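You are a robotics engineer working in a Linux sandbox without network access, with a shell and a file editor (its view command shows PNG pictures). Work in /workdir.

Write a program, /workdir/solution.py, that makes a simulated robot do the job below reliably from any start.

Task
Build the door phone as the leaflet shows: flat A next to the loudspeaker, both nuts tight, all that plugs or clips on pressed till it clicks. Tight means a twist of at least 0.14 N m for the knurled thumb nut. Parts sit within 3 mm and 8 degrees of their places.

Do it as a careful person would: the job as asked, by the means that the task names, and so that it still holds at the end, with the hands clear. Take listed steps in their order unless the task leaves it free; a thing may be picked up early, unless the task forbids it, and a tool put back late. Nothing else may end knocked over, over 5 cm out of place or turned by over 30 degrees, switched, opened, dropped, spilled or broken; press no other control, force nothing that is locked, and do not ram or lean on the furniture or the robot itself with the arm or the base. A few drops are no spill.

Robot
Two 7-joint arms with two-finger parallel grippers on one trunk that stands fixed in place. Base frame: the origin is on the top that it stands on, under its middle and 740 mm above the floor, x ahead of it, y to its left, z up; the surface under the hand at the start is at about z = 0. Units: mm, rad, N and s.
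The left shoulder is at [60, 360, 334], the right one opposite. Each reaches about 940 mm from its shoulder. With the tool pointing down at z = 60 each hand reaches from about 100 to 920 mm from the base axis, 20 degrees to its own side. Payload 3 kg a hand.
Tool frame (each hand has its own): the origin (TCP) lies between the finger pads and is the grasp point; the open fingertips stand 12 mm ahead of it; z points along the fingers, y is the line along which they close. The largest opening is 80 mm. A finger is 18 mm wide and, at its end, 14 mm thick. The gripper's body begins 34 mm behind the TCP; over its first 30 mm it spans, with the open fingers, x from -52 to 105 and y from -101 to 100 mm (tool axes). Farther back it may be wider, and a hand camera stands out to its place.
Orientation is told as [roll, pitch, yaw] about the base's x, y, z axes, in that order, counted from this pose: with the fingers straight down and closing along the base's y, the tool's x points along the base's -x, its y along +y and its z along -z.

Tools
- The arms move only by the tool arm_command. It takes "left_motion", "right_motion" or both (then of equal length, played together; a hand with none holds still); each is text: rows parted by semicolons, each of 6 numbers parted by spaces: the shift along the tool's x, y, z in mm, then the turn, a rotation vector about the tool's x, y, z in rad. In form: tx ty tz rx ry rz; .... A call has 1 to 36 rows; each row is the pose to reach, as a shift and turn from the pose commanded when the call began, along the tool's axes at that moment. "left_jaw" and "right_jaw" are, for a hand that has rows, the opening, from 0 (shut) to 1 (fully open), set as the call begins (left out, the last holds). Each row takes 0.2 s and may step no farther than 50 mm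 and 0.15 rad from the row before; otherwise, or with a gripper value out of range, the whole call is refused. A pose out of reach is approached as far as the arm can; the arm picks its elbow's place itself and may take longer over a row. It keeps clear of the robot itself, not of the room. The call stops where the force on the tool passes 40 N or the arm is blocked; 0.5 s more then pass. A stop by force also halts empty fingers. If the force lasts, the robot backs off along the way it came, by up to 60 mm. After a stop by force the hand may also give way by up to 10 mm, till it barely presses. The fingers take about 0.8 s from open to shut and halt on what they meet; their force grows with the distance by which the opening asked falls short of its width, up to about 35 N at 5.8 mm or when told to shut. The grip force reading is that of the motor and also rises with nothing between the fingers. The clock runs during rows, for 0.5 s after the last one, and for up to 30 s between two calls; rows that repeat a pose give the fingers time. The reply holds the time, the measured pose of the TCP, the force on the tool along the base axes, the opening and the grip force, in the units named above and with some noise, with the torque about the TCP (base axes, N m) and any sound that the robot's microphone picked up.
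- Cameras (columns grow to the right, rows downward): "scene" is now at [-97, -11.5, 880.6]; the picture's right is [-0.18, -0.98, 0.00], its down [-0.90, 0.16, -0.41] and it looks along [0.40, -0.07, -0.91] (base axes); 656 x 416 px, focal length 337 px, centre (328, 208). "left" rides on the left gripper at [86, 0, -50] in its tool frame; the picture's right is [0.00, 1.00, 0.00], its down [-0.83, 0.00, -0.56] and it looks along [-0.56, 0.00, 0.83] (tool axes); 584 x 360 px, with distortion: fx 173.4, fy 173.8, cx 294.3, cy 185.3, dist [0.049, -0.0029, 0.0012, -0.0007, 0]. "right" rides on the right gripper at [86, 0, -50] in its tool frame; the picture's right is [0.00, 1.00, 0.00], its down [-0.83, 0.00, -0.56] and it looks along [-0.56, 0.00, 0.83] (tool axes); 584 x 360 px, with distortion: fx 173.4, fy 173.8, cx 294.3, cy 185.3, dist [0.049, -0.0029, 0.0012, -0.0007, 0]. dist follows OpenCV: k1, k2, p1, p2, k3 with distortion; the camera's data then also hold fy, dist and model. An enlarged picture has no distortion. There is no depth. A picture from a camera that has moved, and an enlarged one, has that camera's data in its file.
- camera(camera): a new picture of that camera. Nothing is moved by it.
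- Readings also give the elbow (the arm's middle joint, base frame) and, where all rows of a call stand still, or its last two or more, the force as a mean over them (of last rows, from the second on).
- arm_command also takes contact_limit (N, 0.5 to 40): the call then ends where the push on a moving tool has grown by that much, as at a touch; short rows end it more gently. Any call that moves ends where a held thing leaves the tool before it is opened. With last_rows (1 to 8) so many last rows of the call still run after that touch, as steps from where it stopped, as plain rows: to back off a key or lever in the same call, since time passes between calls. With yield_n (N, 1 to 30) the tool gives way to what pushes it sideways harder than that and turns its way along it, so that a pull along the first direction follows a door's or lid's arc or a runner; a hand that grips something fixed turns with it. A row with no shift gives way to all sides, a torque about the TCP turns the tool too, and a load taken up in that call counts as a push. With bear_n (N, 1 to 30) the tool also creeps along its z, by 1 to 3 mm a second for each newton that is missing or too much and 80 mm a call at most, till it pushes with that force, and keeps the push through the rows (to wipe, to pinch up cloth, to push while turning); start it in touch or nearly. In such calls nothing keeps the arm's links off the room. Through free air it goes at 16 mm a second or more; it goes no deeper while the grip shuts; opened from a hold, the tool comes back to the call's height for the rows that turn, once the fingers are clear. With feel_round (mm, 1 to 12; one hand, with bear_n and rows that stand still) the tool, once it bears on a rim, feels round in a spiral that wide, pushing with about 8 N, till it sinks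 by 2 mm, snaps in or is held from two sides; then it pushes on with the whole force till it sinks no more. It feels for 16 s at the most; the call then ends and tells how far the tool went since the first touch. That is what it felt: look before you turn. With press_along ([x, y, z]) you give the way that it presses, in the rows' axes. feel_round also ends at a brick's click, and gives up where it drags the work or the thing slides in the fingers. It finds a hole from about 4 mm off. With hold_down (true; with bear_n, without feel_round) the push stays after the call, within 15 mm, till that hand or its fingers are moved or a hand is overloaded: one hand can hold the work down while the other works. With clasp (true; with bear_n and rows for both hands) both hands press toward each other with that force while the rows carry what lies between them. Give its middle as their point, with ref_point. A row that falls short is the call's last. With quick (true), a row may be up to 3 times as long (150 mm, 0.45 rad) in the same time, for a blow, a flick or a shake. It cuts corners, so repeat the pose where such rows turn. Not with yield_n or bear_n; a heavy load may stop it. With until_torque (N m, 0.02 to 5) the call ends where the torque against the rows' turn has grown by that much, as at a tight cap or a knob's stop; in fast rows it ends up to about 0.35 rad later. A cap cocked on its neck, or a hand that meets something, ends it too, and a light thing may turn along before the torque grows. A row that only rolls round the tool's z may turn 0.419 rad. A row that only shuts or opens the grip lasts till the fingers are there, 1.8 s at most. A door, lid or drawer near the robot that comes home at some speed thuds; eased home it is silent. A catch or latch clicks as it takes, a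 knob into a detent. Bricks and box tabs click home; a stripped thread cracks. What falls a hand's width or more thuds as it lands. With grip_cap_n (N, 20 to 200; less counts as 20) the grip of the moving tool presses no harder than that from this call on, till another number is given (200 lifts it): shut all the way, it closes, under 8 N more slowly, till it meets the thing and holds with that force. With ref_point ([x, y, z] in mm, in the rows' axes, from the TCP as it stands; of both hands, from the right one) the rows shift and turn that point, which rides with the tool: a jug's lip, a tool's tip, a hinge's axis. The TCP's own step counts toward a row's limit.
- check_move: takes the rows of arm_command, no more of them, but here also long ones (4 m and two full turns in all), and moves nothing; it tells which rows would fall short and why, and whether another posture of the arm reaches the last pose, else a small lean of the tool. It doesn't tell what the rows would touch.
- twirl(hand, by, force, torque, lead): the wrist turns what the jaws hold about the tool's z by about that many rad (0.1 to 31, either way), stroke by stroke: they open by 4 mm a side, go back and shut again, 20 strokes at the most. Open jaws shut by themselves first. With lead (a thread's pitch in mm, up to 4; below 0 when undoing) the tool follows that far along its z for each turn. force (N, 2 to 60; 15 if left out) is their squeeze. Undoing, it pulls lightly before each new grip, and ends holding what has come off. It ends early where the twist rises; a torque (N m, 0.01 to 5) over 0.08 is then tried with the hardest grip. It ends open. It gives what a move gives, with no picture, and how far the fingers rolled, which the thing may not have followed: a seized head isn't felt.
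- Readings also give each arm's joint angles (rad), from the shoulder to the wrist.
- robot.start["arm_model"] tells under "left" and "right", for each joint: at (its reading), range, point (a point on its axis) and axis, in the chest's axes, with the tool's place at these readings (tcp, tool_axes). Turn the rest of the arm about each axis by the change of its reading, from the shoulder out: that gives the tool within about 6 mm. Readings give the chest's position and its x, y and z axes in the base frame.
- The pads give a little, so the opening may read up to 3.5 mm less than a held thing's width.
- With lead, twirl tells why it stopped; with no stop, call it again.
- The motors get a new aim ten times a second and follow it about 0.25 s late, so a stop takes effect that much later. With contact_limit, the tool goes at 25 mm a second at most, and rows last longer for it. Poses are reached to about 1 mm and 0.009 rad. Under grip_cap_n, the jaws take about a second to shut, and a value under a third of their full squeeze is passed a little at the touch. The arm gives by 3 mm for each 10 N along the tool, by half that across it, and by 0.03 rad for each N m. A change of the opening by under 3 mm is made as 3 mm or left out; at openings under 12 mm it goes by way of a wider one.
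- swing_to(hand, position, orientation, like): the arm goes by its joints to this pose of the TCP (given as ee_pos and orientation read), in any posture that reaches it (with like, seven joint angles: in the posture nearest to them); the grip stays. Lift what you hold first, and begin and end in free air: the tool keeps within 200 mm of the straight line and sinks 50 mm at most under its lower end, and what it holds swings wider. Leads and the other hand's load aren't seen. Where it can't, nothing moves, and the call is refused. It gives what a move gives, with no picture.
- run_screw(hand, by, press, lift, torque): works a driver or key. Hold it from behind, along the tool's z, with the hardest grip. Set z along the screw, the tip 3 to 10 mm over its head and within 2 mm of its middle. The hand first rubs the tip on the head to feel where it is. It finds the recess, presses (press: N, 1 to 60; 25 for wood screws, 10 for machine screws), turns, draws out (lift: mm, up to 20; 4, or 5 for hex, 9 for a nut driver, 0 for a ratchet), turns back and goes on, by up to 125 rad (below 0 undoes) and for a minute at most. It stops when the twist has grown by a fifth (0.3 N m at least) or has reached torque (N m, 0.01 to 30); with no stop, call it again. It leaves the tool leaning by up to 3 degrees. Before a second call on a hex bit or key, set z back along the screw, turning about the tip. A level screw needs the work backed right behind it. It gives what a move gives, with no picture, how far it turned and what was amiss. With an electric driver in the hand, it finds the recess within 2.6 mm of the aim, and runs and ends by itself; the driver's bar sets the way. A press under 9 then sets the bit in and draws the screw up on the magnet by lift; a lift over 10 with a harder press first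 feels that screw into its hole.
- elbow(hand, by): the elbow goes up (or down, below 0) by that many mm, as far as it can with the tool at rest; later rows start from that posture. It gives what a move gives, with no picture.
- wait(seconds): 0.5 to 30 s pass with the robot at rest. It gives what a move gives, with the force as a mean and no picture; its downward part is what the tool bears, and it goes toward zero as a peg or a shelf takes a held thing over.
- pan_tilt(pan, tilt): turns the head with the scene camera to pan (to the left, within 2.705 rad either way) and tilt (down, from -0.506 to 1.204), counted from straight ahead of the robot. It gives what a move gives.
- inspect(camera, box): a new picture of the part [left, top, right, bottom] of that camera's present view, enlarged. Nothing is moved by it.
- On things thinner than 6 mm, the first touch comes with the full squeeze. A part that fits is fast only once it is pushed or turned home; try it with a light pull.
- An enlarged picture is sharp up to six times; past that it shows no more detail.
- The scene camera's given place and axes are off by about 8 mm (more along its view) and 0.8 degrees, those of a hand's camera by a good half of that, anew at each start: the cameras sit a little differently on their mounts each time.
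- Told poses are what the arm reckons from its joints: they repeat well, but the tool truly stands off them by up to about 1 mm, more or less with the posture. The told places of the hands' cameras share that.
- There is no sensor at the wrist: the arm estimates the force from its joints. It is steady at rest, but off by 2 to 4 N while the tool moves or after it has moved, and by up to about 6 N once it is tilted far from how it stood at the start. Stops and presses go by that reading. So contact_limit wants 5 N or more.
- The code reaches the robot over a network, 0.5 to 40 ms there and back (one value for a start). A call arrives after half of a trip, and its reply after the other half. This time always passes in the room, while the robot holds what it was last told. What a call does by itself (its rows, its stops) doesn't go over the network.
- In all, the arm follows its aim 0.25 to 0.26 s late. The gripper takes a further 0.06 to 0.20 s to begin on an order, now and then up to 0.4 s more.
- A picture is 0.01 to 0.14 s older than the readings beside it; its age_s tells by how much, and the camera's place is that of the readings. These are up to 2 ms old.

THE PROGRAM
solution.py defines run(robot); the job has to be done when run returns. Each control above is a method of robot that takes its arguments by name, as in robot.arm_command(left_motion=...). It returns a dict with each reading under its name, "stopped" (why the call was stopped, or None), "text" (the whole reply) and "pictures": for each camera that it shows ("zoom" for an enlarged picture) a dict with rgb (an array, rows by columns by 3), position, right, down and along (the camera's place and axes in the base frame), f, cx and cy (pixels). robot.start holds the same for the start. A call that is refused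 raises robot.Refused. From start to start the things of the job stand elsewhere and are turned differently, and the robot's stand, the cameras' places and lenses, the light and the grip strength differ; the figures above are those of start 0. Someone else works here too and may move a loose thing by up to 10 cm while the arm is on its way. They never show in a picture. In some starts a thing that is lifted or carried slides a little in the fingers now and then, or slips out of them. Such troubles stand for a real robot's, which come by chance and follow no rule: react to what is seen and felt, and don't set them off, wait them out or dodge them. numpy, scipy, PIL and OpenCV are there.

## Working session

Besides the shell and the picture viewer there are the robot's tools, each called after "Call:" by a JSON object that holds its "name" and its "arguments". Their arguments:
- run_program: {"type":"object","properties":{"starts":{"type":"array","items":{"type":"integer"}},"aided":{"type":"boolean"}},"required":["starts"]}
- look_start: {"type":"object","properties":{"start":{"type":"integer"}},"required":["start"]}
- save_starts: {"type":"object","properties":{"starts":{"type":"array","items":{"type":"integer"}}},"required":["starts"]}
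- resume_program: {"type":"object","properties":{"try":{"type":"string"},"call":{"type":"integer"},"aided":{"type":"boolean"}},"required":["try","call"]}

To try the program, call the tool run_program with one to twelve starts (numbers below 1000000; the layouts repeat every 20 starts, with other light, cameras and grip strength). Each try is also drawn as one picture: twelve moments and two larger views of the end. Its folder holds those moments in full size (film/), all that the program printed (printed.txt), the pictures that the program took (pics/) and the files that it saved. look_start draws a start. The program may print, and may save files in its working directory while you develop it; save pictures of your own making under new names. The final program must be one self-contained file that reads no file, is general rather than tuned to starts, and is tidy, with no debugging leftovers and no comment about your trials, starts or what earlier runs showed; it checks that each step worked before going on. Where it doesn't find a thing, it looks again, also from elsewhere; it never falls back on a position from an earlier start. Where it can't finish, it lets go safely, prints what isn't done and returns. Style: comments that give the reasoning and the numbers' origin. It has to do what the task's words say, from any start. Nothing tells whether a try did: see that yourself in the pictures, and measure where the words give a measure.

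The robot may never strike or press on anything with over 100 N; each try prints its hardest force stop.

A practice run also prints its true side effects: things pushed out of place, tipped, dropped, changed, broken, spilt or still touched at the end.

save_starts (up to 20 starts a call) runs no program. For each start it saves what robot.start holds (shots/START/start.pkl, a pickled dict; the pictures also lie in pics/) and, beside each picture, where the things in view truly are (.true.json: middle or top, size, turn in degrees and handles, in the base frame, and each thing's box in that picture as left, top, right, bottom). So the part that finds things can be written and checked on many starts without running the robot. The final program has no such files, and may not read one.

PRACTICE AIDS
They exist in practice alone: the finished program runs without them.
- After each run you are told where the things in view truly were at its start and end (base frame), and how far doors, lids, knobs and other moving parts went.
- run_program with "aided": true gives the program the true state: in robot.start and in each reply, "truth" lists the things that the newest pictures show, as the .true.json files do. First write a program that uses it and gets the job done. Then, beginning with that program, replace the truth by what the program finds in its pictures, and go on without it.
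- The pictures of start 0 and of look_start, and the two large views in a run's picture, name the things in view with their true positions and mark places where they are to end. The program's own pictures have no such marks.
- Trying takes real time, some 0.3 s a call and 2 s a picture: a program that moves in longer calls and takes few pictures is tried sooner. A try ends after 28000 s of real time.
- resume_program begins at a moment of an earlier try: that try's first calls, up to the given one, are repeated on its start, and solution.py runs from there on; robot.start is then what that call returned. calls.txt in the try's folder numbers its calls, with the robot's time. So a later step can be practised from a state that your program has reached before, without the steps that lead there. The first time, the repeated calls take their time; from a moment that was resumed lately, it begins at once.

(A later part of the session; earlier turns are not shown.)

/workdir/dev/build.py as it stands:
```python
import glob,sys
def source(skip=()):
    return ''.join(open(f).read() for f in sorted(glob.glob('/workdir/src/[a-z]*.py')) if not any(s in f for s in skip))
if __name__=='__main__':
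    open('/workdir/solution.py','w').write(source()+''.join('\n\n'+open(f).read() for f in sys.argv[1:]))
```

```bash
cd /workdir && cat src/g_setup.py src/h_find.py src/j_look.py
```

```text
# ---------------------------------------------------------------------------
# Finding the chassis and calibrating the hands' cameras on it
# ---------------------------------------------------------------------------


def yawed(frame, angle):
    return pose(frame[:3, 3], turn(EZ * angle) @ frame[:3, :3])


def levelled(chassis):
    return pose([*chassis[:2, 3], BOARD_TOP], frame_along(EZ, chassis[:3, 1] * [1, 1, 0]))


def track(shape, frame, view, reach, height=0.5):
    """Find a level thing again within so many mm to the side and in height."""
    cell = max(0.65, reach / 45)
    lifts = np.arange(-(height // 2.5), height // 2.5 + 1) * 2.5
    turns = np.arange(-(reach // (4 * cell)), reach // (4 * cell) + 1) * 0.011 * cell
    frames = [shifted(yawed(frame, angle), lift * EZ) for angle in turns for lift in lifts]
    slack = leeway(frame, np.eye(3), [3, 3, height], [0.003 * height, 0.003 * height, 0.02])
    starts = [frame] + [start for _, start in best_placings(shape, view, frames, grid_shifts(reach, 1.25 * cell), 3, cell)]
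    return max((fit_edges(shape, start, [view], slack) for start in starts), key=lambda fit: fit.found)


def spot(shape, view, guess, reach):
    """The best (score, frame) for a big level thing within reach (x, y) of a guess and turned by up to 17 degrees."""
    found = []
    for x, y in itertools.product(*(np.arange(-extent, extent + 1, 70) for extent in reach)):
        frames = [shifted(yawed(guess, angle), [x, y, 0]) for angle in np.arange(-0.3, 0.31, 0.03)]
        found += best_placings(shape, view, frames, grid_shifts(36, 2), 1, cell=1.0)
    return max(found, key=lambda item: item[0])


def find_bench(rig):
    """The chassis and the leaflet behind it as the scene camera sees them, good to about 15 mm."""
    scene, ahead = rig.scene, pose([340, 0, BOARD_TOP], turn(-EZ * np.pi / 2))
    for pan in (None, 0.0, 0.4, -0.4):
        if pan is not None:
            rig.call("pan_tilt", pan=pan, tilt=1.1)
            rig.lenses["scene"] = rig.call("camera", camera="scene")["pictures"]["scene"]
        score, chassis = spot(FIXTURE, rig.view("scene", ahead[:3, 3] + 40 * EX, 300), ahead, (140, 210))
        if score > 0.4:
            scene.chassis, behind = chassis, chassis @ pose([0, BOARD_MIDDLE[1] + BOARD_SIZE[1] / 2, -BOARD_TOP])
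            view = rig.view("scene", place(behind, [0, 50, 90]), 230)
            score, scene.leaflet = spot(LEAFLET, view, behind, (0, 140))
            if score > 0.3:
                return
    raise Trouble("the chassis or the leaflet isn't in sight")


def aimed(rig, hand, point, distance, axes, angle):
    """The tool's pose that puts the point so far from its camera, at that angle to the fingers."""
    sight = np.array([-np.sin(angle), 0, np.cos(angle)])
    return pose(point - axes @ (rig.camera_mount(hand)[:3, 3] + distance * sight), axes)


def solve_mounts(rig, sightings):
    """Camera mounts and the chassis' place that best explain all sightings."""
    first = levelled(rig.scene.chassis)

    def unpacked(x):
        mounts = {hand: nudged(rig.told_mounts[hand], step) @ inverse(rig.told_mounts[hand])
                  for hand, step in zip(HANDS, (x[:6], x[6:12]))}
        return mounts, nudged(first, x[12:])

    # A mount is off by about 4 mm and 0.5 degrees; the chassis lies level on the board.
    spread = np.r_[np.tile([4, 4, 4, 0.008, 0.008, 0.008], 2), 30, 30, 0.3, 0.001, 0.001, 0.1]

    def misfit(x):
        corrections, chassis = unpacked(x)
        return np.concatenate([x / spread] + [weight @ step_between(seen, inverse(tool @ corrections[hand]) @ chassis)
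                                              for hand, tool, seen, weight in sightings])

    solution = least_squares(misfit, np.zeros(18), x_scale=spread, loss="soft_l1", f_scale=2)
    rig.corrections, rig.scene.chassis = unpacked(solution.x)


def calibrate(rig, hand, sightings):
    """Look at both ends of the chassis, from far and near and from three sides."""
    scene, good = rig.scene, 0
    room = Blocks(scene.blocks())
    # (distance, angle of sight, turn of the hand, end of the chassis)
    looks = ((300, 0.45, 0, 0), (190, 0.6, 1, 1), (190, 0.6, 0, -1), (280, 0.45, -1, 1), (190, 0.6, -1, -1))
    for distance, angle, side, end in looks:
        options = []
        for along, lean, extra in itertools.product((70, 30, -20), (0, 0.25), (0, 0.35, -0.35)):
            point = place(scene.chassis, [along * end, 0, 16])
            yaw = side * HANDS[hand] * np.pi / 2 + extra
            tool = aimed(rig, hand, point, distance, turn(EZ * yaw) @ turn(EY * lean) @ DOWN, angle)
            cost = rig.posture(hand, tool, room)[0] + (70 - along) / 50 + lean + abs(extra)
            options.append((cost, point, tool))
        cost, point, tool = min(options, key=lambda option: option[0])
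        if cost == np.inf:
            continue
        try:
            rig.travel(hand, tool)
        except Trouble:
            continue
        view = rig.view(hand, point, 0.3 * distance)
        fit = track(assembly(scene.seated), scene.chassis, view, *((24, 5) if good else (60, 8)))
        if fit.found > 0.55:
            # The arm itself stands off its told pose by about 0.4 mm and 0.002 rad.
            doubt = np.linalg.inv(fit.information + 1e-3 * np.eye(6)) + np.diag([0.4] * 3 + [0.002] * 3) ** 2
            tool = rig.tool(hand)
            sightings.append((hand, tool, inverse(tool @ rig.corrections[hand]) @ fit.frame,
                              np.linalg.cholesky(np.linalg.inv(doubt)).T))
            solve_mounts(rig, sightings)
            good += 1
    if good < 3:
        raise Trouble(f"the {hand} camera couldn't be calibrated on the chassis")


def survey_view(rig, hand, offset=(0, 0)):
    """One picture from above of this hand's half of the board, the table round it and the whole chassis."""
    middle = place(rig.scene.chassis, [-190 * HANDS[hand], 40, -BOARD_TOP]) + [*offset, 0]
    axes = turn(EY * 0.35) @ DOWN
    rig.travel(hand, pose(middle + [0, 45 * HANDS[hand], 400] - axes @ rig.camera_mount(hand)[:3, 3], axes))
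    tiles = [rig.view(hand, middle + [dx, dy, 0], 122) for dx in (-115, 105) for dy in (-235, 0, 235)]
    return mosaic(tiles, middle, (235, 390))


def measure_leaflet(rig, hand):
    """Parts may lie close to the leaflet, so its place is taken again, from where this hand made its survey."""
    view = rig.view(hand, place(rig.scene.leaflet, [0, 70, 130]), 260)
    fit = track(LEAFLET, rig.scene.leaflet, view, 30)
    if fit.found > 0.5:
        rig.scene.leaflet = fit.frame


# ---------------------------------------------------------------------------
# Finding the parts
# ---------------------------------------------------------------------------


def grounded(kind, axes):
    """The frame of a part with these axes that stands on z = 0 with its middle over the origin."""
    return pose(np.r_[-axes[:2] @ kind.shape.middle, -(kind.shape.corners @ axes[2]).min()], axes)


@functools.lru_cache(maxsize=None)
def attitudes(kind, leaning):
    """The ways in which a part can lie on a level top, or lean on something."""
    ups = np.array(kind.rests)
    if leaning and kind.symmetry == 0:
        ups = about(1, np.linspace(0, np.pi, 13)) @ EZ
    elif leaning:
        ups = spread_directions(130)
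        ups = ups[(ups[:, 1] >= 0) | (kind.symmetry == 1)]
        # The cover is too broad to end up on edge.
        ups = ups[(ups[:, 2] > 0.93) | (kind is not COVER)]
    # Steps in yaw move the part's rim by about 5 mm.
    turns = 24 if leaning and kind is not COVER else max(36, int(kind.shape.radius * 1.2))
    frames = []
    for up in ups:
        count = turns if abs(up[2]) < 0.99 else turns // kind.symmetry if kind.symmetry else 1
        frames += [grounded(kind, turn(EZ * 2 * np.pi * k / turns) @ shortest_turn(up, EZ)) for k in range(count)]
    return np.array(frames)


def turned_about(frame, point, vector):
    return pose(point + turn(vector) @ (frame[:3, 3] - point), turn(vector) @ frame[:3, :3])


def sharpened(shape, view, frame):
    """A coarse guess, improved by trying the attitudes and places round it."""
    for angle in (0.14, 0.07):
        vectors = np.array(list(itertools.product((0, -1, 1), repeat=3))) * min(angle, 3 / shape.radius)
        frames = [turned_about(frame, place(frame, shape.middle), vector) for vector in vectors]
        frame = best_placings(shape, view, frames, grid_shifts(2.1, 0.7), 1)[0][1]
    return frame


def judged(kind, frame, views, slack):
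    """The part fitted to the pictures from that first guess, scored by its edges and its paints."""
    fit = fit_edges(kind.shape, frame, views, slack, (2.0, 1.2, 0.7))
    # A side that shows few edges fits almost anything, so few edges count for less.
    doubt = 3 * kind.shape.radius
    edges = (fit.found * fit.length + 0.3 * doubt) / (fit.length + doubt)
    painted = stencil_scores(kind.shape, views[0], fit.frame[None], grid_shifts(1, 0.5), 0.65).max()
    return Part(kind, fit.frame, (edges + painted) / 2)


def lowered(kind, frame, view, level):
    """The frame slid along the line of sight, so that its picture stays the same, till it touches that level."""
    sight = place(frame, kind.shape.middle) - view.eye
    return shifted(frame, sight * (level - place(frame, kind.shape.corners)[:, 2].min()) / sight[2])


def rests_of(kind):
    """The part's ways of lying, each as (its rank, the direction that is up in it)."""
    rests = list(enumerate(kind.rests))
    return rests + [(number, -rest) for number, rest in rests if kind.symmetry == 2 and not rest[2]]


def nearest_rest(kind, frame):
    rests = rests_of(kind)
    if kind.symmetry == 0:
        rests = [(number, rest if rest[2] else unit(frame[2, :3] * [1, 1, 0])) for number, rest in rests]
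    return max(rests, key=lambda rest: rest[1] @ frame[2, :3])


def settled(scene, kind, frame, views):
    """The part fitted freely, or, if that does about as well, as lying flat on the board or the table."""
    free = judged(kind, frame, views, leeway(frame, np.eye(3), [4, 4, 3], [0.15] * 3))
    number, up = nearest_rest(kind, free.frame)
    tilt, options = angle_between(up, free.frame[2, :3]), [free]
    # A free fit always gains a little by chance, and most parts lie in their usual way.
    free.score -= 0.04 if tilt > 0.13 else 0.08
    if tilt < 0.35 and not scene.over_phone(free.middle):
        flat = turned_about(free.frame, free.middle, turn_vector(shortest_turn(free.frame[:3, :3] @ up, EZ)))
        for level in (0, BOARD_TOP):
            start = lowered(kind, flat, views[0], level)
            # On the board its middle has to be over it; on the table no part of it may be in the board.
            if (scene.level(place(start, kind.shape.middle), 3) if level
                    else not scene.level(place(start, kind.shape.corners), -5).any()):
                options.append(judged(kind, start, views, leeway(start, np.eye(3), [3, 3, 0.4], [0.001, 0.001, 0.1])))
    part = max(options, key=lambda option: option.score)
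    part.score -= 0.04 * (number > 0)
    return part


def showing(views, point, margin):
    """The views that show the point with so many mm to spare, the nearest first."""
    return sorted((view for view in views if view.inside(view.project(point), margin * view.scale(point))),
                  key=lambda view: np.linalg.norm(view.eye - point))


def paint_area(view, paint, point, radius):
    """Square millimetres of that paint near the point that nothing known explains."""
    maps, shrink = view.cues(point, 0.65)
    scale = view.scale(point) * shrink
    (left, top), reach = (view.project(point) * shrink).astype(int) + MARGIN, int(radius * scale)
    patch = maps[EDGE_WAYS + PAINT_NUMBER[paint], max(top - reach, 0):top + reach, max(left - reach, 0):left + reach]
    return cv2.erode(np.uint8(patch > 0.6), np.ones((3, 3))).sum() / scale ** 2


def sightings_of(scene, kind, views, spots, pitch, leaning):
    """The likeliest places of that kind of part round these spots, each fitted."""
    radius, guesses = kind.shape.radius, []
    step = 2.5 if leaning or radius > 40 else 1.5
    for spot in spots:
        middle = spot + 12 * EZ
        for view in showing(views, middle, -pitch / 2)[:1]:
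            if paint_area(view, kind.paint, middle, pitch / 2 + (0 if leaning else 0.6 * radius)) > 8:
                frames = attitudes(kind, leaning) + pose(spot) - np.eye(4)
                shifts = grid_shifts(pitch / 2 + 1, step)
                guesses += [(*guess, view) for guess in best_placings(kind.shape, view, frames, shifts, 6, step / 2.3)]
    parts, tried = [], []
    for score, frame, view in sorted(guesses, key=lambda guess: -guess[0]):
        middle = place(frame, kind.shape.middle)
        rivals = [up for other, up in tried if np.linalg.norm(middle - other) < 12]
        # Each place gets a few fits, in attitudes that differ.
        if (score > 0.28 and len(rivals) < 4 and all(up @ frame[:3, 2] < 0.97 for up in rivals)
                and len(tried) < 4 * (len(kind.seats) + 1)):
            tried.append((middle, frame[:3, 2]))
            parts.append(settled(scene, kind, sharpened(kind.shape, view, frame) if leaning else frame, [view]))
    return parts


def overlap(one, other):
    """Do two parts claim the same space?"""
    def inside(part, host):
        points = as_balls(place(part.frame, part.kind.shape.points[::5]))
        return (Blocks(placed_blocks(host.frame, host.kind.blocks)).gaps(points) < 1).mean()
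    return max(inside(one, other), inside(other, one)) > 0.15


def search(scene, views, wanted, centre, reach, known=(), anywhere=False):
    """Look for parts of the wanted kinds, within reach (x, y) of a place, apart from the known ones."""
    pitch = 36
    spots = centre + grid_shifts(max(reach), pitch)
    spots = [scene.ground(spot) for spot in spots if (np.abs(spot - centre)[:2] <= reach).all()]
    fixed = [(LEAFLET, scene.leaflet)] + [(kind.shape, scene.seat_frame(seat)) for kind, seat in scene.seated]
    found = []
    # The most telling parts come first, so that what they cover can't mislead the search for the rest.
    for kind in (*PLATES, FOB, SPEAKER, CAMERA, COVER, BEZEL, HOOD, NUT, PUSH):
        count, sightings = wanted.count(kind), []
        # A poor match of a part lying flat may be a good one of that part leaning.
        for leaning, least in ((False, 0.6), (True, 0.42)):
            if not count:
                break
            # Nests and sockets could pass for the dark parts; the vivid ones may stand in them.
            fixture = [(FIXTURE, scene.chassis)] if kind.paint in ("dark", "steel") and not anywhere else []
            for view in views:
                view.explain(fixed + fixture + view.screens + [(p.kind.shape, p.frame) for p in [*known, *found]])
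            sightings += sightings_of(scene, kind, views, spots, pitch, leaning)
            for part in sorted(sightings, key=lambda part: -part.score):
                if count and part.score > least and not any(overlap(part, other) for other in [*known, *found]):
                    found.append(part)
                    count -= 1
    for view in views:
        view.forget_cues()
    return found


# ---------------------------------------------------------------------------
# Close looks: at a part that lies, at a part in the hand, and at the chassis
# ---------------------------------------------------------------------------

PRINT_GRAIN = 0.2  # mm a pixel in the picture of a plate's lettering


@functools.lru_cache(maxsize=None)
def inked_word():
    """The word FLAT where it stands on a plate's top of 22 x 6 mm."""
    ink = np.zeros((round(6 / PRINT_GRAIN), round(22 / PRINT_GRAIN)), np.uint8)
    for stroke in np.round(16 * ((LETTERING.reshape(-1, 2, 2) + [11, 3]) / PRINT_GRAIN - 0.5)).astype(np.int32):
        cv2.polylines(ink, [stroke], False, 255, 2, cv2.LINE_AA, 4)
    return cv2.GaussianBlur(np.float32(ink), (0, 0), 1.3)


def legibility(frame, view):
    """How well a plate's top reads as FLAT in that frame, and with the plate turned end for end."""
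    top = place(frame, [0, 0, 25])
    if view.scale(top) * frame[:3, 2] @ unit(view.eye - top) < 1.2:
        return np.zeros(2)
    along, up = np.meshgrid(*(np.arange(PRINT_GRAIN / 2 - half, half, PRINT_GRAIN) for half in (11.6, 4)))
    patch = view.sample(view.project(place(frame, np.stack([-up, along, 25 + 0 * up], -1))))
    # The print is light on the dark plates and dark on the yellow one.
    level = patch.mean(-1)
    ink = np.abs(level - np.median(level))
    return np.array([cv2.matchTemplate(ink, np.ascontiguousarray(inked_word()[::way, ::way]),
                                       cv2.TM_CCOEFF_NORMED).max() for way in (1, -1)])


def righted(kind, frame, view):
    """The frame, turned end for end if the part is a name plate whose lettering says so."""
    if kind not in PLATES:
        return frame
    straight, turned = legibility(frame, view)
    return frame @ pose(axes=about(2, np.pi)) if turned > max(straight + 0.08, 0.4) else frame


def refitted(scene, part, views):
    """The part fitted anew from where it was last seen."""
    views[0].explain(views[0].screens)
    return settled(scene, part.kind, sharpened(part.kind.shape, views[0], part.frame), views)


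def fitted_in_phone(scene, kind, frame, view):
    """A part that stands in the phone, fitted by those of its edges that the phone doesn't hide."""
    screens, view.screens = view.screens, view.screens + [(assembly(scene.seated), scene.chassis)] * (kind is not COVER)
    fit = fit_edges(kind.shape, frame, [view], leeway(frame, np.eye(3), [1.5] * 3, [0.05] * 3))
    view.screens = screens
    return Part(kind, righted(kind, fit.frame, view), fit.found - 0.1)


def look_at(rig, hand, part, afresh):
    """Bring a lying part's frame up to date; tells whether it is still about there.

    Afresh, all its attitudes are tried again, and its neighbours are measured too.
    """
    scene, kind = rig.scene, part.kind
    view = rig.view(hand, part.middle, min(kind.shape.radius + (30 if afresh else 15), 130))
    others = [other for other in scene.loose if other is not part]
    options = [refitted(scene, part, [view])]
    if afresh or options[0].score < part.score - 0.15:
        options += search(scene, [view], [kind], part.middle, (0, 0), others)
    if scene.over_phone(part.middle):
        options.append(fitted_in_phone(scene, kind, part.frame, view))
    best = max(options, key=lambda option: option.score)
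    if best.score < 0.42:
        return False
    part.frame, part.score = spun_toward(kind, righted(kind, best.frame, view), part.frame[:3, 0]), best.score
    for other in others:
        if afresh and showing([view], other.middle, 5):
            again = refitted(scene, other, [view])
            other.frame = again.frame if again.score > 0.55 else other.frame
    return True


def measure_hold(rig, view):
    """Fit the held part to a picture of its own hand's camera. It may have slid or turned between the pads."""
    part = rig.held
    shape, tool = part.kind.shape, rig.tool(part.hand)
    expected = tool @ inverse(part.hold)
    middle = place(expected, shape.middle)
    sight = unit(np.cross(tool[:3, 1], np.cross(middle - view.eye, tool[:3, 1])))
    frames = [shifted(turned_about(expected, tool[:3, 3], angle * tool[:3, 1]), depth * sight)
              for angle in np.arange(-6, 7) * min(0.08, 3 / shape.radius) for depth in range(-12, 13, 3)]
    shifts = np.outer(np.arange(-12, 12.1, 0.5), np.cross(sight, tool[:3, 1]))
    view.explain(view.screens)
    starts = [expected] + [frame for _, frame in best_placings(shape, view, frames, shifts, 3, 0.4)]
    # The pads centre the part and square it; only in their own plane is it free.
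    fits = [fit_edges(shape, start, [view], leeway(start, tool[:3, :3], [2, 0.5, 2], [0.015, 0.1, 0.015]))
            for start in starts]
    unturned = leeway(expected, tool[:3, :3], [1, 0.5, 1], [0.01, 0.002, 0.01])
    fits += [fit_edges(shape, expected, [view], unturned, reaches) for reaches in ((2.5, 1.2, 0.7), (0.9, 0.7))]

    def merit(fit):
        """Mostly it hasn't moved, and a small turn or a shift along the sight shows only faintly."""
        step = step_between(expected, fit.frame)
        return fit.found - min(0.015 * np.linalg.norm(step[:3]), 0.05) - min(3 * np.linalg.norm(step[3:]), 0.04)

    fit = max(fits, key=merit)
    if fit.found < 0.4:
        raise Trouble(f"the {part.kind.name} doesn't sit in the fingers as it should")
    part.frame, part.score = righted(part.kind, fit.frame, view), fit.found
    part.hold = inverse(part.frame) @ tool
    view.screens.append((shape, part.frame))


def look_in_hand(rig):
    part = rig.held
    middle = place(rig.tool(part.hand) @ inverse(part.hold), part.kind.shape.middle)
    measure_hold(rig, rig.view(part.hand, middle, part.kind.shape.radius + 12))


def measure_chassis(rig, view):
    """Bring the chassis' frame up to date: its board lies loose, and each posture of an arm errs differently."""
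    scene = rig.scene
    view.explain(view.screens)
    # The wider the search, the more millimetres of edge it takes to rule out a chance match.
    for reach, least in ((4, 50), (25, 120), (110, 200)):
        fit = track(assembly(scene.seated), levelled(scene.chassis), view, reach, 1.5)
        if fit.found > 0.5 and fit.length > least:
            scene.chassis = fit.frame
            return
    raise Trouble("the chassis isn't where it was")


def watch(rig, point, distance, half):
    """A picture of a place from above, by whichever hand gets there most easily."""
    room, options = Blocks(rig.scene.blocks()), []
    for hand, yaw, angle, (tip, roll) in itertools.product(
            HANDS, np.arange(-2, 3) * np.pi / 4, (0.3, 0.6), ((0, 0), (0.4, 0), (0.4, 0.4), (0.4, -0.4))):
        tool = aimed(rig, hand, point, distance, turn(EY * tip) @ turn(EX * roll) @ turn(EZ * yaw) @ DOWN, angle)
        sight = point - place(tool, rig.camera_mount(hand)[:3, 3])
        far = np.linalg.norm(rig.tool(hand)[:3, 3] - tool[:3, 3]) / 500
        options.append((2 * angle_between(sight, -EZ) + 0.2 * abs(yaw) + far + 9 * (tool[2, 3] < 90), hand, tool))
    cost, best = cheapest(np.array([option[0] for option in options]),
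                          lambda k: (rig.posture(*options[k][1:], room)[0], options[k][1:]))
    if cost == np.inf:
        raise Trouble(f"neither camera gets a view of {point.round()}")
    rig.travel(*best)
    return rig.view(best[0], point, half)
```

```bash
cd /workdir && sed -n 1,60p src/i_plan.py && sed -n 160,175p src/d_parts.py && grep -n "class Blocks" -A48 src/*.py | cut -d- -f3- | head -80
```

```text
# ---------------------------------------------------------------------------
# Planning: how to take a part so that it can go where it belongs
# ---------------------------------------------------------------------------

SPINS = np.array([pose(axes=axes) for axes in about(2, np.arange(24) * np.pi / 12)])
STEEPEST = np.radians(50)  # lean of the hand; beyond it the gripper's body comes down on the table
LEAST_GAP = 1.2  # mm; the arm and the pictures are good to about 1 mm together
LET_GO = 4.0  # mm by which the jaws open to let go; smaller changes aren't made exactly
NO_WAY = np.inf, None


@functools.lru_cache(maxsize=None)
def holds(kind):
    """The ways to hold a part, as arrays: the tool in the part's frame, the width, and how poor the hold is.

    A round part's holds may be spun about its axis; they are listed once.
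    """
    tools, widths, costs = [], [], []
    sides, depths = np.array(list(itertools.product((0, -3, 3, -6, 6, -8, 8, -10, 10, -11.5, 11.5),
                                                    (6, 7, 8, 8.5, 9.5, 11, 12.5, 14.5, 17, 24)))).T
    for number, ((frame, size, is_round), axis) in enumerate(kind.grips):
        half, by_wall = np.divide(size, 2), is_round and axis == 1
        # A round wall needs 2.5 mm of pad on either side of the line that it touches.
        half[0] = 2.5 if by_wall else half[0]
        face = np.array(list(itertools.product(*([0] if k == axis else np.arange(0.25 - extent, extent, 0.5)
                                                 for k, extent in enumerate(half)))))
        if is_round and not by_wall:
            face = face[np.hypot(face[:, 0], face[:, 1]) < half[0]]
        for closing in np.eye(3)[axis] * ([[1]] if by_wall and not kind.symmetry else [[1], [-1]]):
            for angle in np.arange(1 if is_round and not by_wall else 24) * np.pi / 12:
                axes = frame_along(turn(closing * angle) @ np.eye(3)[axis - 1], closing)
                x, _, z = (face @ axes).T
                tips = z.min() + depths
                touched = (np.abs(x - sides[:, None]) < 9) & (z < tips[:, None]) & (z > tips[:, None] - 18)
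                area = touched.sum(1) / 4
                if by_wall:
                    lines = touched.reshape(len(tips), 10, -1).sum(2) / 2
                    area = np.where(lines.min(1) >= 3, 7 * lines.mean(1), 0)
                for k in np.flatnonzero(area >= 40):
                    tools.append(frame @ pose(axes @ [sides[k], 0, tips[k] - FINGERTIP], axes))
                    widths.append(size[axis])
                    costs.append(3 * shortfall(area[k], 100 if by_wall else 160) + 0.04 * abs(sides[k]) + 0.15 * number)
    tools, widths, costs = np.array(tools), np.array(widths, float), np.array(costs)
    # The fingers may touch nothing of the part but the faces that they take.
    own, deeper = Blocks(kind.blocks), tools @ pose(EZ)
    free = ((own.gap(placed_balls(deeper, finger_balls(widths + 1)), 2) > 0.4)
            & (own.gap(placed_balls(deeper, GRIPPER_BODY), 2) > 1))
    return tools[free], widths[free], costs[free]


def lean(tools):
    return np.arccos(np.clip(-tools[..., 2, 2], -1, 1))


def spins(kind):
    return SPINS if kind.symmetry == 0 else SPINS[:1]



    def level(self, points, margin=0.0):
        """Height of the table, or of the board for places within that margin of it."""
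        local = place(inverse(self.chassis), points)[..., :2] - BOARD_MIDDLE
        return BOARD_TOP * (np.abs(local) < np.divide(BOARD_SIZE, 2) + margin).all(-1)

    def over_phone(self, point):
        return (np.abs(place(inverse(self.chassis), point)[:2]) < (142, 30)).all()

    def ground(self, point):
        """The place under a point where a thing would lie; on the phone that is the sockets or the cover."""
        phone = 34 if any(kind is COVER for kind, _ in self.seated) else 15
        return np.r_[point[:2], self.level(point) + phone * self.over_phone(point)]
src/e_arm.py:155:class Blocks:
    """Boxes and cylinders that the robot has to keep off: (frame, size, is round)."""

    def __init__(self, blocks):
        self.blocks = [(inverse(frame), np.divide(size, 2), is_round) for frame, size, is_round in blocks]

    @staticmethod
    def distance(points, back, half, is_round):
        x, y, z = np.abs(back[:3, :3] @ points.T + back[:3, 3:])
        beyond = np.array([np.hypot(x, y) - half[0], z - half[2]] if is_round else [x - half[0], y - half[1], z - half[2]])
        return np.sqrt((np.maximum(beyond, 0) ** 2).sum(0)) + np.minimum(beyond.max(0), 0)

    def gaps(self, balls, enough=60.0):
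        """Each ball's gap to the nearest block; wider gaps than are enough aren't told apart."""
        points = balls[..., :3].reshape(-1, 3)
        low, high = points.min(0), points.max(0)
        middle, span = (low + high) / 2, (high - low) / 2
        reach = enough + balls[..., 3].max()
        least = np.full(len(points), reach)
        for back, half, is_round in self.blocks:
            if (np.abs(place(back, middle)) - np.abs(back[:3, :3]) @ span - half < reach).all():
                least = np.minimum(least, self.distance(points, back, half, is_round))
        return least.reshape(balls.shape[:-1]) - balls[..., 3]

    def gap(self, balls, enough=60.0):
        return self.gaps(balls, enough).min(-1)


def as_balls(points):
    return np.c_[points, np.zeros(len(points))]


def shortfall(value, wanted):
    """0 from the wanted value on, 1 at nothing."""
    return np.maximum(0, 1 - value / wanted) ** 2


def body_gaps(hand, joints):
    """For rows of joint angles: the arm's balls, its tools, and how far it keeps off the robot itself."""
    inner, middle, outer, tools = arm_balls(hand, joints)
    gripper = placed_balls(tools, np.vstack([GRIPPER_BODY, beads([0, -50, 0], [0, 50, 0], 2, 15)]))
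    # The controller stops at about 10 mm by these balls, but at up to 50 mm between wrist and shoulder.
    gaps = np.min([ball_gap(outer, inner) - 35, ball_gap(gripper, inner) - 10,
                   ball_gap(np.concatenate([middle, outer, gripper], 1), TRUNK) - 10], 0)
    return np.concatenate([inner, middle, outer, gripper], 1), tools, gaps


def obstacle(hand, joints):
    """An arm as the other one has to see it: the controller gives its shoulder a wide berth."""
```

```bash
cd /workdir && cat dev/log.py dev/mk.sh dev/p.sh dev/tr.py
```

```text
# dev wrapper: logs, records views, saves states for resume
import pickle,time,traceback
np.set_printoptions(precision=2,suppress=True,linewidth=170)
class G: n=0; views=[]; states={}; truth=[]; t0=time.time(); depth=0; rig=None; picture=None
RESUME=globals().get('RESUME'); LIMIT=globals().get('LIMIT',99)
def say(*a): print('%4d %4.0f'%(G.n,G.rig.reading['time_s']),'  '*G.depth+' '.join(str(x) for x in a),flush=True)
_call=Rig.call
def _c(self,name,**a):
    G.n+=1
    try: r=_call(self,name,**a)
    except Refused as t:
        if name=='swing_to': say('REFUSED swing',a['hand'][0],np.round(a['position']),np.round(a['like'],2),str(t)[41:70] if 'no way there' not in str(t) else '')
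        else: say('REFUSED',str(t)[:150])
        raise
    if name=='inspect': G.picture=r['pictures']['zoom']; G.truth=r.get('truth') or []
    extra=[l for l in r['text'].split('\n') if not l.startswith(('left_','right_','chest','head ','time','stops so')) and 'joints allow' not in l and name!='inspect']
    if extra:
        h=a.get('hand') or ('left' if 'left_motion' in a else 'right')
        say('>',name[:5],h[0],self.tool(h)[:3,3].round(1),'F',self.force(h),' / '.join(extra).replace('the force on the tool changed by as much as was asked; the commanded pose now lies on the row\'s line','TOUCH')[:260])
    return r
Rig.call=_c
_view=Rig.view
def _v(self,camera,point,half):
    v=_view(self,camera,point,half); P=dict(G.picture); P['rgb']=cv2.imencode('.jpg',P['rgb'],[1,97])[1]
    G.views.append(dict(n=G.n,camera=camera,point=point,half=half,picture=P,frame=v.frame,truth=G.truth,reading={k:x for k,x in self.reading.items() if k not in('pictures','text','truth')},state=state(self)))
    return v
Rig.view=_v
def pp(p): return None if p is None else dict(p.__dict__,kind=KINDS.index(p.kind))
def state(rig):
    s=rig.scene
    return dict(chassis=s.chassis,leaflet=s.leaflet,loose=[pp(p) for p in s.loose],seated=[(KINDS.index(k),x) for k,x in s.seated],held=pp(rig.held),corr=dict(rig.corrections),lost_at=s.lost_at,failed=list(s.failed))
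def restore(rig,d):
    s=rig.scene; P=lambda p:None if p is None else Part(**dict(p,kind=KINDS[p['kind']]))
    s.chassis,s.leaflet,s.loose,s.seated,rig.held,rig.corrections=d['chassis'],d['leaflet'],[P(p) for p in d['loose']],tuple((KINDS[k],x) for k,x in d['seated']),P(d['held']),d['corr']
    s.lost_at,s.failed=d['lost_at'],[f for f in d['failed'] if len(f)==2]
def terr(p):
    n={'name plate A':'red','name plate B':'yellow','name plate C':'teal'}.get(p.kind.name,p.kind.name); c=[t for t in G.truth if n in t['name']]
    if not c: return ''
    t=min(c,key=lambda t:np.linalg.norm(p.middle-t['centre'])); yaw=np.degrees(np.arctan2(p.frame[1,0],p.frame[0,0]))
    return 'err%s tilt %d/%d'%((p.middle-t['centre']).round(1),np.degrees(np.arccos(np.clip(p.frame[2,2],-1,1))),t['tilt'])+(' yaw %d/%d'%(yaw,t['yaw']) if p.kind.symmetry else '')
def wrap(name,after=None,before=None):
    f=globals()[name]
    def g(*a,**k):
        x=before(*a,**k) if before else None
        r=f(*a,**k)
        if after: after(r,x,*a,**k)
        return r
    globals()[name]=g
def mark(rig,*a,**k): G.states[G.n]=state(rig)
wrap('look_at',lambda r,x,rig,hand,part,afresh:say('look',hand[0],afresh,r,'%.2f'%part.score,part.middle.round(1),'moved %.1f'%np.linalg.norm(part.middle-x),terr(part)),lambda rig,hand,part,afresh:part.middle)
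wrap('measure_hold',lambda r,x,rig,view:say('hold %.2f'%rig.held.score,'change',step_between(inverse(x),inverse(rig.held.hold)),terr(rig.held)),lambda rig,view:rig.held.hold)
wrap('measure_chassis',lambda r,x,rig,view:say('chassis',rig.scene.chassis[:3,3],'change',step_between(x,rig.scene.chassis)[:3],'%.2f/%d'%(G.fit.found,G.fit.length)),lambda rig,view:rig.scene.chassis)
wrap('track',lambda r,x,*a,**k:setattr(G,'fit',r))
wrap('close_on',lambda r,x,rig,part,pick:say('gripped',pick.hand[0],'w%.1f/%d'%(rig.opening(pick.hand),pick.width),'open +%.1f'%(pick.opening-pick.width),'lean %d/%d'%(np.degrees(lean(rig.tool(pick.hand))),np.degrees(lean(pick.hold))),pick.hold[:3,3]))
wrap('insert',lambda r,x,rig,home:say('inserted',r,(rig.tool(rig.held.hand)-home)[:3,3],'miss',*G.miss[-4:]))
wrap('tighten',lambda r,x,*a:say('tight',r))
wrap('sits_right',lambda r,x,rig,hand,part,seat:say('SITS',r,'%.2f'%part.score,place(inverse(rig.scene.seat_frame(seat)),part.frame[:3,3]),terr(part)))
wrap('survey',lambda r,x,rig,*a:say('survey: missing',[k.name for k in missing_kinds(rig)],'low',[(p.kind.name,round(float(p.score),2)) for p in rig.scene.loose if p.score<.5]))
for _n in ('take','carry_on','hunt'): wrap(_n,None,mark)
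for _n in ('take','set_down','hand_over','seat_part','hunt','press_home'): wrap(_n,None,lambda rig,*a,_n=_n,**k:say('==',_n,a[0].kind.name if a and hasattr(a[0],'kind') else '','(%ds)'%(time.time()-G.t0)))
_feel=Rig.feel
def _f(self,hand,target,*a,**k):
    r=_feel(self,hand,target,*a,**k); G.miss.append((self.tool(hand)-target)[:2,3].round(1)); return r
Rig.feel=_f; G.miss=[]
_press=Rig.press
def _p(self,hand,free,force,home):
    _press(self,hand,free,force,home); say('pressed',force,'F',self.force(hand)-free,'left %.1f'%(self.tool(hand)[2,3]-home[2,3]))
Rig.press=_p
_build=build_in
def build_in(rig,kind,seat):
    if (kind,seat) in rig.scene.seated: return
    if len(rig.scene.seated)>=LIMIT: raise Trouble('limit')
    _build(rig,kind,seat)
_init=Rig.__init__; _ready=get_ready
def _i(self,robot,scene):
    G.rig=self
    if not RESUME: return _init(self,robot,scene)
    D=pickle.load(open('/workdir/runs/%s/log.pkl'%RESUME[0],'rb')); G.n=RESUME[1]
    self.robot,self.scene,self.reading,self.held,self.clicks=robot,scene,robot.start,None,0
    self.lenses,self.told_mounts=D['lenses'],D['told']; restore(self,D['states'][RESUME[1]])
Rig.__init__=_i
def get_ready(rig):
    if not RESUME: _ready(rig)
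_run=run
def run(robot):
    try: _run(robot)
    finally:
        pickle.dump(dict(views=G.views,states=G.states,lenses=G.rig.lenses,told=G.rig.told_mounts),open('log.pkl','wb')); say('end (%ds)'%(time.time()-G.t0))
# mk.sh [LIMIT] [RUN CALL]: build solution.py with the dev wrapper
cd /workdir; echo "LIMIT=${1:-99}" > /tmp/opt.py; [ -n "$2" ] && echo "RESUME=('$2',$3)" >> /tmp/opt.py
python3 dev/build.py /tmp/opt.py dev/log.py $EXTRA && python3 -m pyflakes solution.py 2>/dev/null | head; wc -l solution.py
# p.sh RUN [from] [to]: compact log
awk -v a=${2:-0} -v b=${3:-99999} '{ if ($1 ~ /^[0-9]+$/) n=$1; if (n>=a && n<=b) print }' /workdir/runs/$1/printed.txt | sed -E "s/array\(//g; s/ +/ /g; s/\[ /[/g; s/ \]/]/g; s/stopped in row [0-9]+ \((left|right) hand\): //; s/, as far along as the tool got//; s/swing_to was refused: //; s/; nothing moved//; s/-?0\. /0 /g; s/-?0\.\]/0]/g" | cut -c1-${W:-170}
# tr.py RUN...: only the notable lines of the logs
import sys,re,glob
for run in [d for a in sys.argv[1:] for d in sorted(glob.glob('/workdir/runs/%s*'%a))]:
    print('#####',run.split('/')[-1]); ref=0; last=''; counts={}
    for l in open(run+'/printed.txt'):
        l=re.sub(r' +',' ',l.rstrip()).replace('[ ','[').replace(' ]',']').replace('array(','')
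        l=re.sub(r'stopped in row \d+ \((left|right) hand\): ','',l).replace(', as far along as the tool got','')
        l=re.sub(r'-?0\. ','0 ',l); l=re.sub(r'-?0\.\]','0]',l)
        nums=lambda key:[float(x) for x in re.search(key+r' ?\[([^\]]*)\]',l).group(1).split()] if re.search(key+r' ?\[([^\]]*)\]',l) else [0]
        if 'REFUSED swing' in l: ref+=1; continue
        m=re.search(r'== (\w+)',l)
        if m: counts[m.group(1)]=counts.get(m.group(1),0)+1
        if m and m.group(1) in('take','seat_part'): last=l.split(m.group(1))[1].split('(')[0].strip()
        show=(not l[:1]==' ' and not l[:1].isdigit()) or max(map(abs,nums('err')))>2.4 or (' > ' in l and not any(k in l for k in('TOUCH','snap','fingers rolled'))) or any(k in l for k in('REFUSED','inserted False','SITS False','press_home','hunt','end (')) \
          or ('survey' in l and 'missing [] low []' not in l) or (' chassis ' in l and max(map(abs,nums('change')))>2) or (' hold ' in l and (max(map(abs,nums('change')[:3]))>2.4 or max(map(abs,nums('change')[3:]+[0]))>0.07)) or (re.search(r'moved (\S+)',l) and float(re.search(r'moved (\S+)',l).group(1))>4)
        if show: print((l[:150]+(' {%s}'%last[-8:] if l[:1]==' ' else '')).strip())
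    print('refused swings',ref,counts)
```

```bash
cd /workdir && grep -n "def finger_balls" -B14 -A22 src/e_arm.py && grep -n "def grid_shifts" -A10 src/*.py && cat dev/e.sh && grep -c snap runs/032_start*/printed.txt && grep -h "pop" runs/032_start*/printed.txt | head; grep -h "fingers rolled\|tight" runs/032_start1/printed.txt | cut -c1-260
```

```text
83-                         + [beads([-40, y, -58], [-40, y, -74], 2, 14) for y in (-6, 6)]
84-                         + [beads([88, 0, -67], [88, 0, -67], 1, 21), beads([40, 0, -90], [65, 0, -78], 2, 10)])
85-
86-
87-# A finger from its tip back to the body, as (z, inner face, outer face, half width); y counts from the pad.
88-FINGER = ((12, 0, 14, 9), (6, 0, 15, 9), (0, 0, 15, 9), (-6, 0, 15, 9), (-12, 9, 19, 10), (-22, 14, 26, 10),
89-          (-34, 12, 26, 10))
90-# Points 3 mm apart on the finger's end, and round each section farther back.
91-FINGER_POINTS = np.array([[x * half, inner + y * (outer - inner), z, 0] for z, inner, outer, half in FINGER
92-                          for x in np.linspace(-1, 1, 7 if z == FINGERTIP else 4)
93-                          for y in np.linspace(0, 1, 6 if z == FINGERTIP else 4)
94-                          if z == FINGERTIP or abs(x) == 1 or y in (0, 1)])
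95-
96-
97:def finger_balls(opening):
98-    one = FINGER_POINTS + np.multiply.outer(opening, [[0, 0.5, 0, 0]])
99-    return np.concatenate([one, one * [1, -1, 1, 1]], -2)
100-
101-
102-def finger_blocks(opening):
103-    return [block((2 * half, outer - inner), low, high, (0, side * (opening + inner + outer) / 2))
104-            for side in (-1, 1) for low, high, inner, outer, half in ((-6, 12, 0, 15, 9), (-34, -6, 4, 26, 10))]
105-
106-
107-def finger_shape(opening):
108-    faces = []
109-    for side in (-1, 1):
110-        items = ["dark"]
111-        for z, inner, outer, half in FINGER[::-1]:
112-            items += [rect(2 * half, outer - inner, z, (0, side * (opening + inner + outer) / 2)), "dark"]
113-        faces += sweep(*items)
114-    return Shape(faces, spacing=50)
115-
116-
117-def placed_balls(frame, balls):
118-    return carried(frame[..., :3, 3], frame[..., :3, :3], balls)
119-
src/b_fit.py:333:def grid_shifts(reach, step, axes=np.eye(3)):
src/b_fit.py-334-    """A square of shifts in the plane of the first two axes."""
src/b_fit.py-335-    ticks = np.arange(-(reach // step), reach // step + 1) * step
src/b_fit.py-336-    return np.array(list(itertools.product(ticks, ticks, [0]))) @ axes.T
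src/b_fit.py-337-
src/b_fit.py-338-
src/b_fit.py-339-def best_placings(shape, view, frames, shifts, count, cell=0.65):
src/b_fit.py-340-    """The likeliest few of these frames, each with its best shift, as (score, frame)."""
src/b_fit.py-341-    frames = np.array(frames)
src/b_fit.py-342-    scores = stencil_scores(shape, view, frames, shifts, cell)
src/b_fit.py-343-    order = np.argsort(-scores.max(1))[:count]
# e.sh: run the python edit script on stdin with ed's helpers
cd /workdir/dev; (echo "from ed import *"; cat) | PYTHONPATH=/workdir/dev python3 -
runs/032_start0/printed.txt:7
runs/032_start1/printed.txt:7
runs/032_start2/printed.txt:7
runs/032_start8/printed.txt:7
 458  714 > twirl r [340.8 203.5  64.8] F [-1.   0.4  2.1] fingers rolled: 17.628 / strokes: 7
 460  784 > twirl r [340.1 202.2  62.6] F [-1.5  0.9  2.1] fingers rolled: 18.85 / strokes: 7
 462  807 > twirl r [340.5 202.8  63.1] F [-1.  -1.8  0.4] fingers rolled: 1.117 / strokes: 3 / stopped: the twist at the wrist rose to the torque asked for
 464  819 > twirl r [340.9 203.   63.1] F [-0.6 -0.3 -0.2] fingers rolled: 0.017 / strokes: 2 / stopped: the twist at the wrist rose to the torque asked for
 469  826 tight True
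 499  925 > twirl l [338.6 -40.5  64.3] F [-1.2  1.5  0.1] fingers rolled: 17.628 / strokes: 7
 502  986 > twirl l [338.7 -40.7  62.7] F [-3.1  0.  -0.7] fingers rolled: 15.708 / strokes: 6
 504 1020 > twirl l [339.1 -40.4  63.1] F [-2.   0.7 -0.2] fingers rolled: 4.538 / strokes: 4 / stopped: the twist at the wrist rose to the torque asked for
 506 1032 > twirl l [340.  -40.2  62.6] F [-1.3 -0.2 -0.2] fingers rolled: 0.017 / strokes: 2 / stopped: the twist at the wrist rose to the torque asked for
 511 1039 tight True
```

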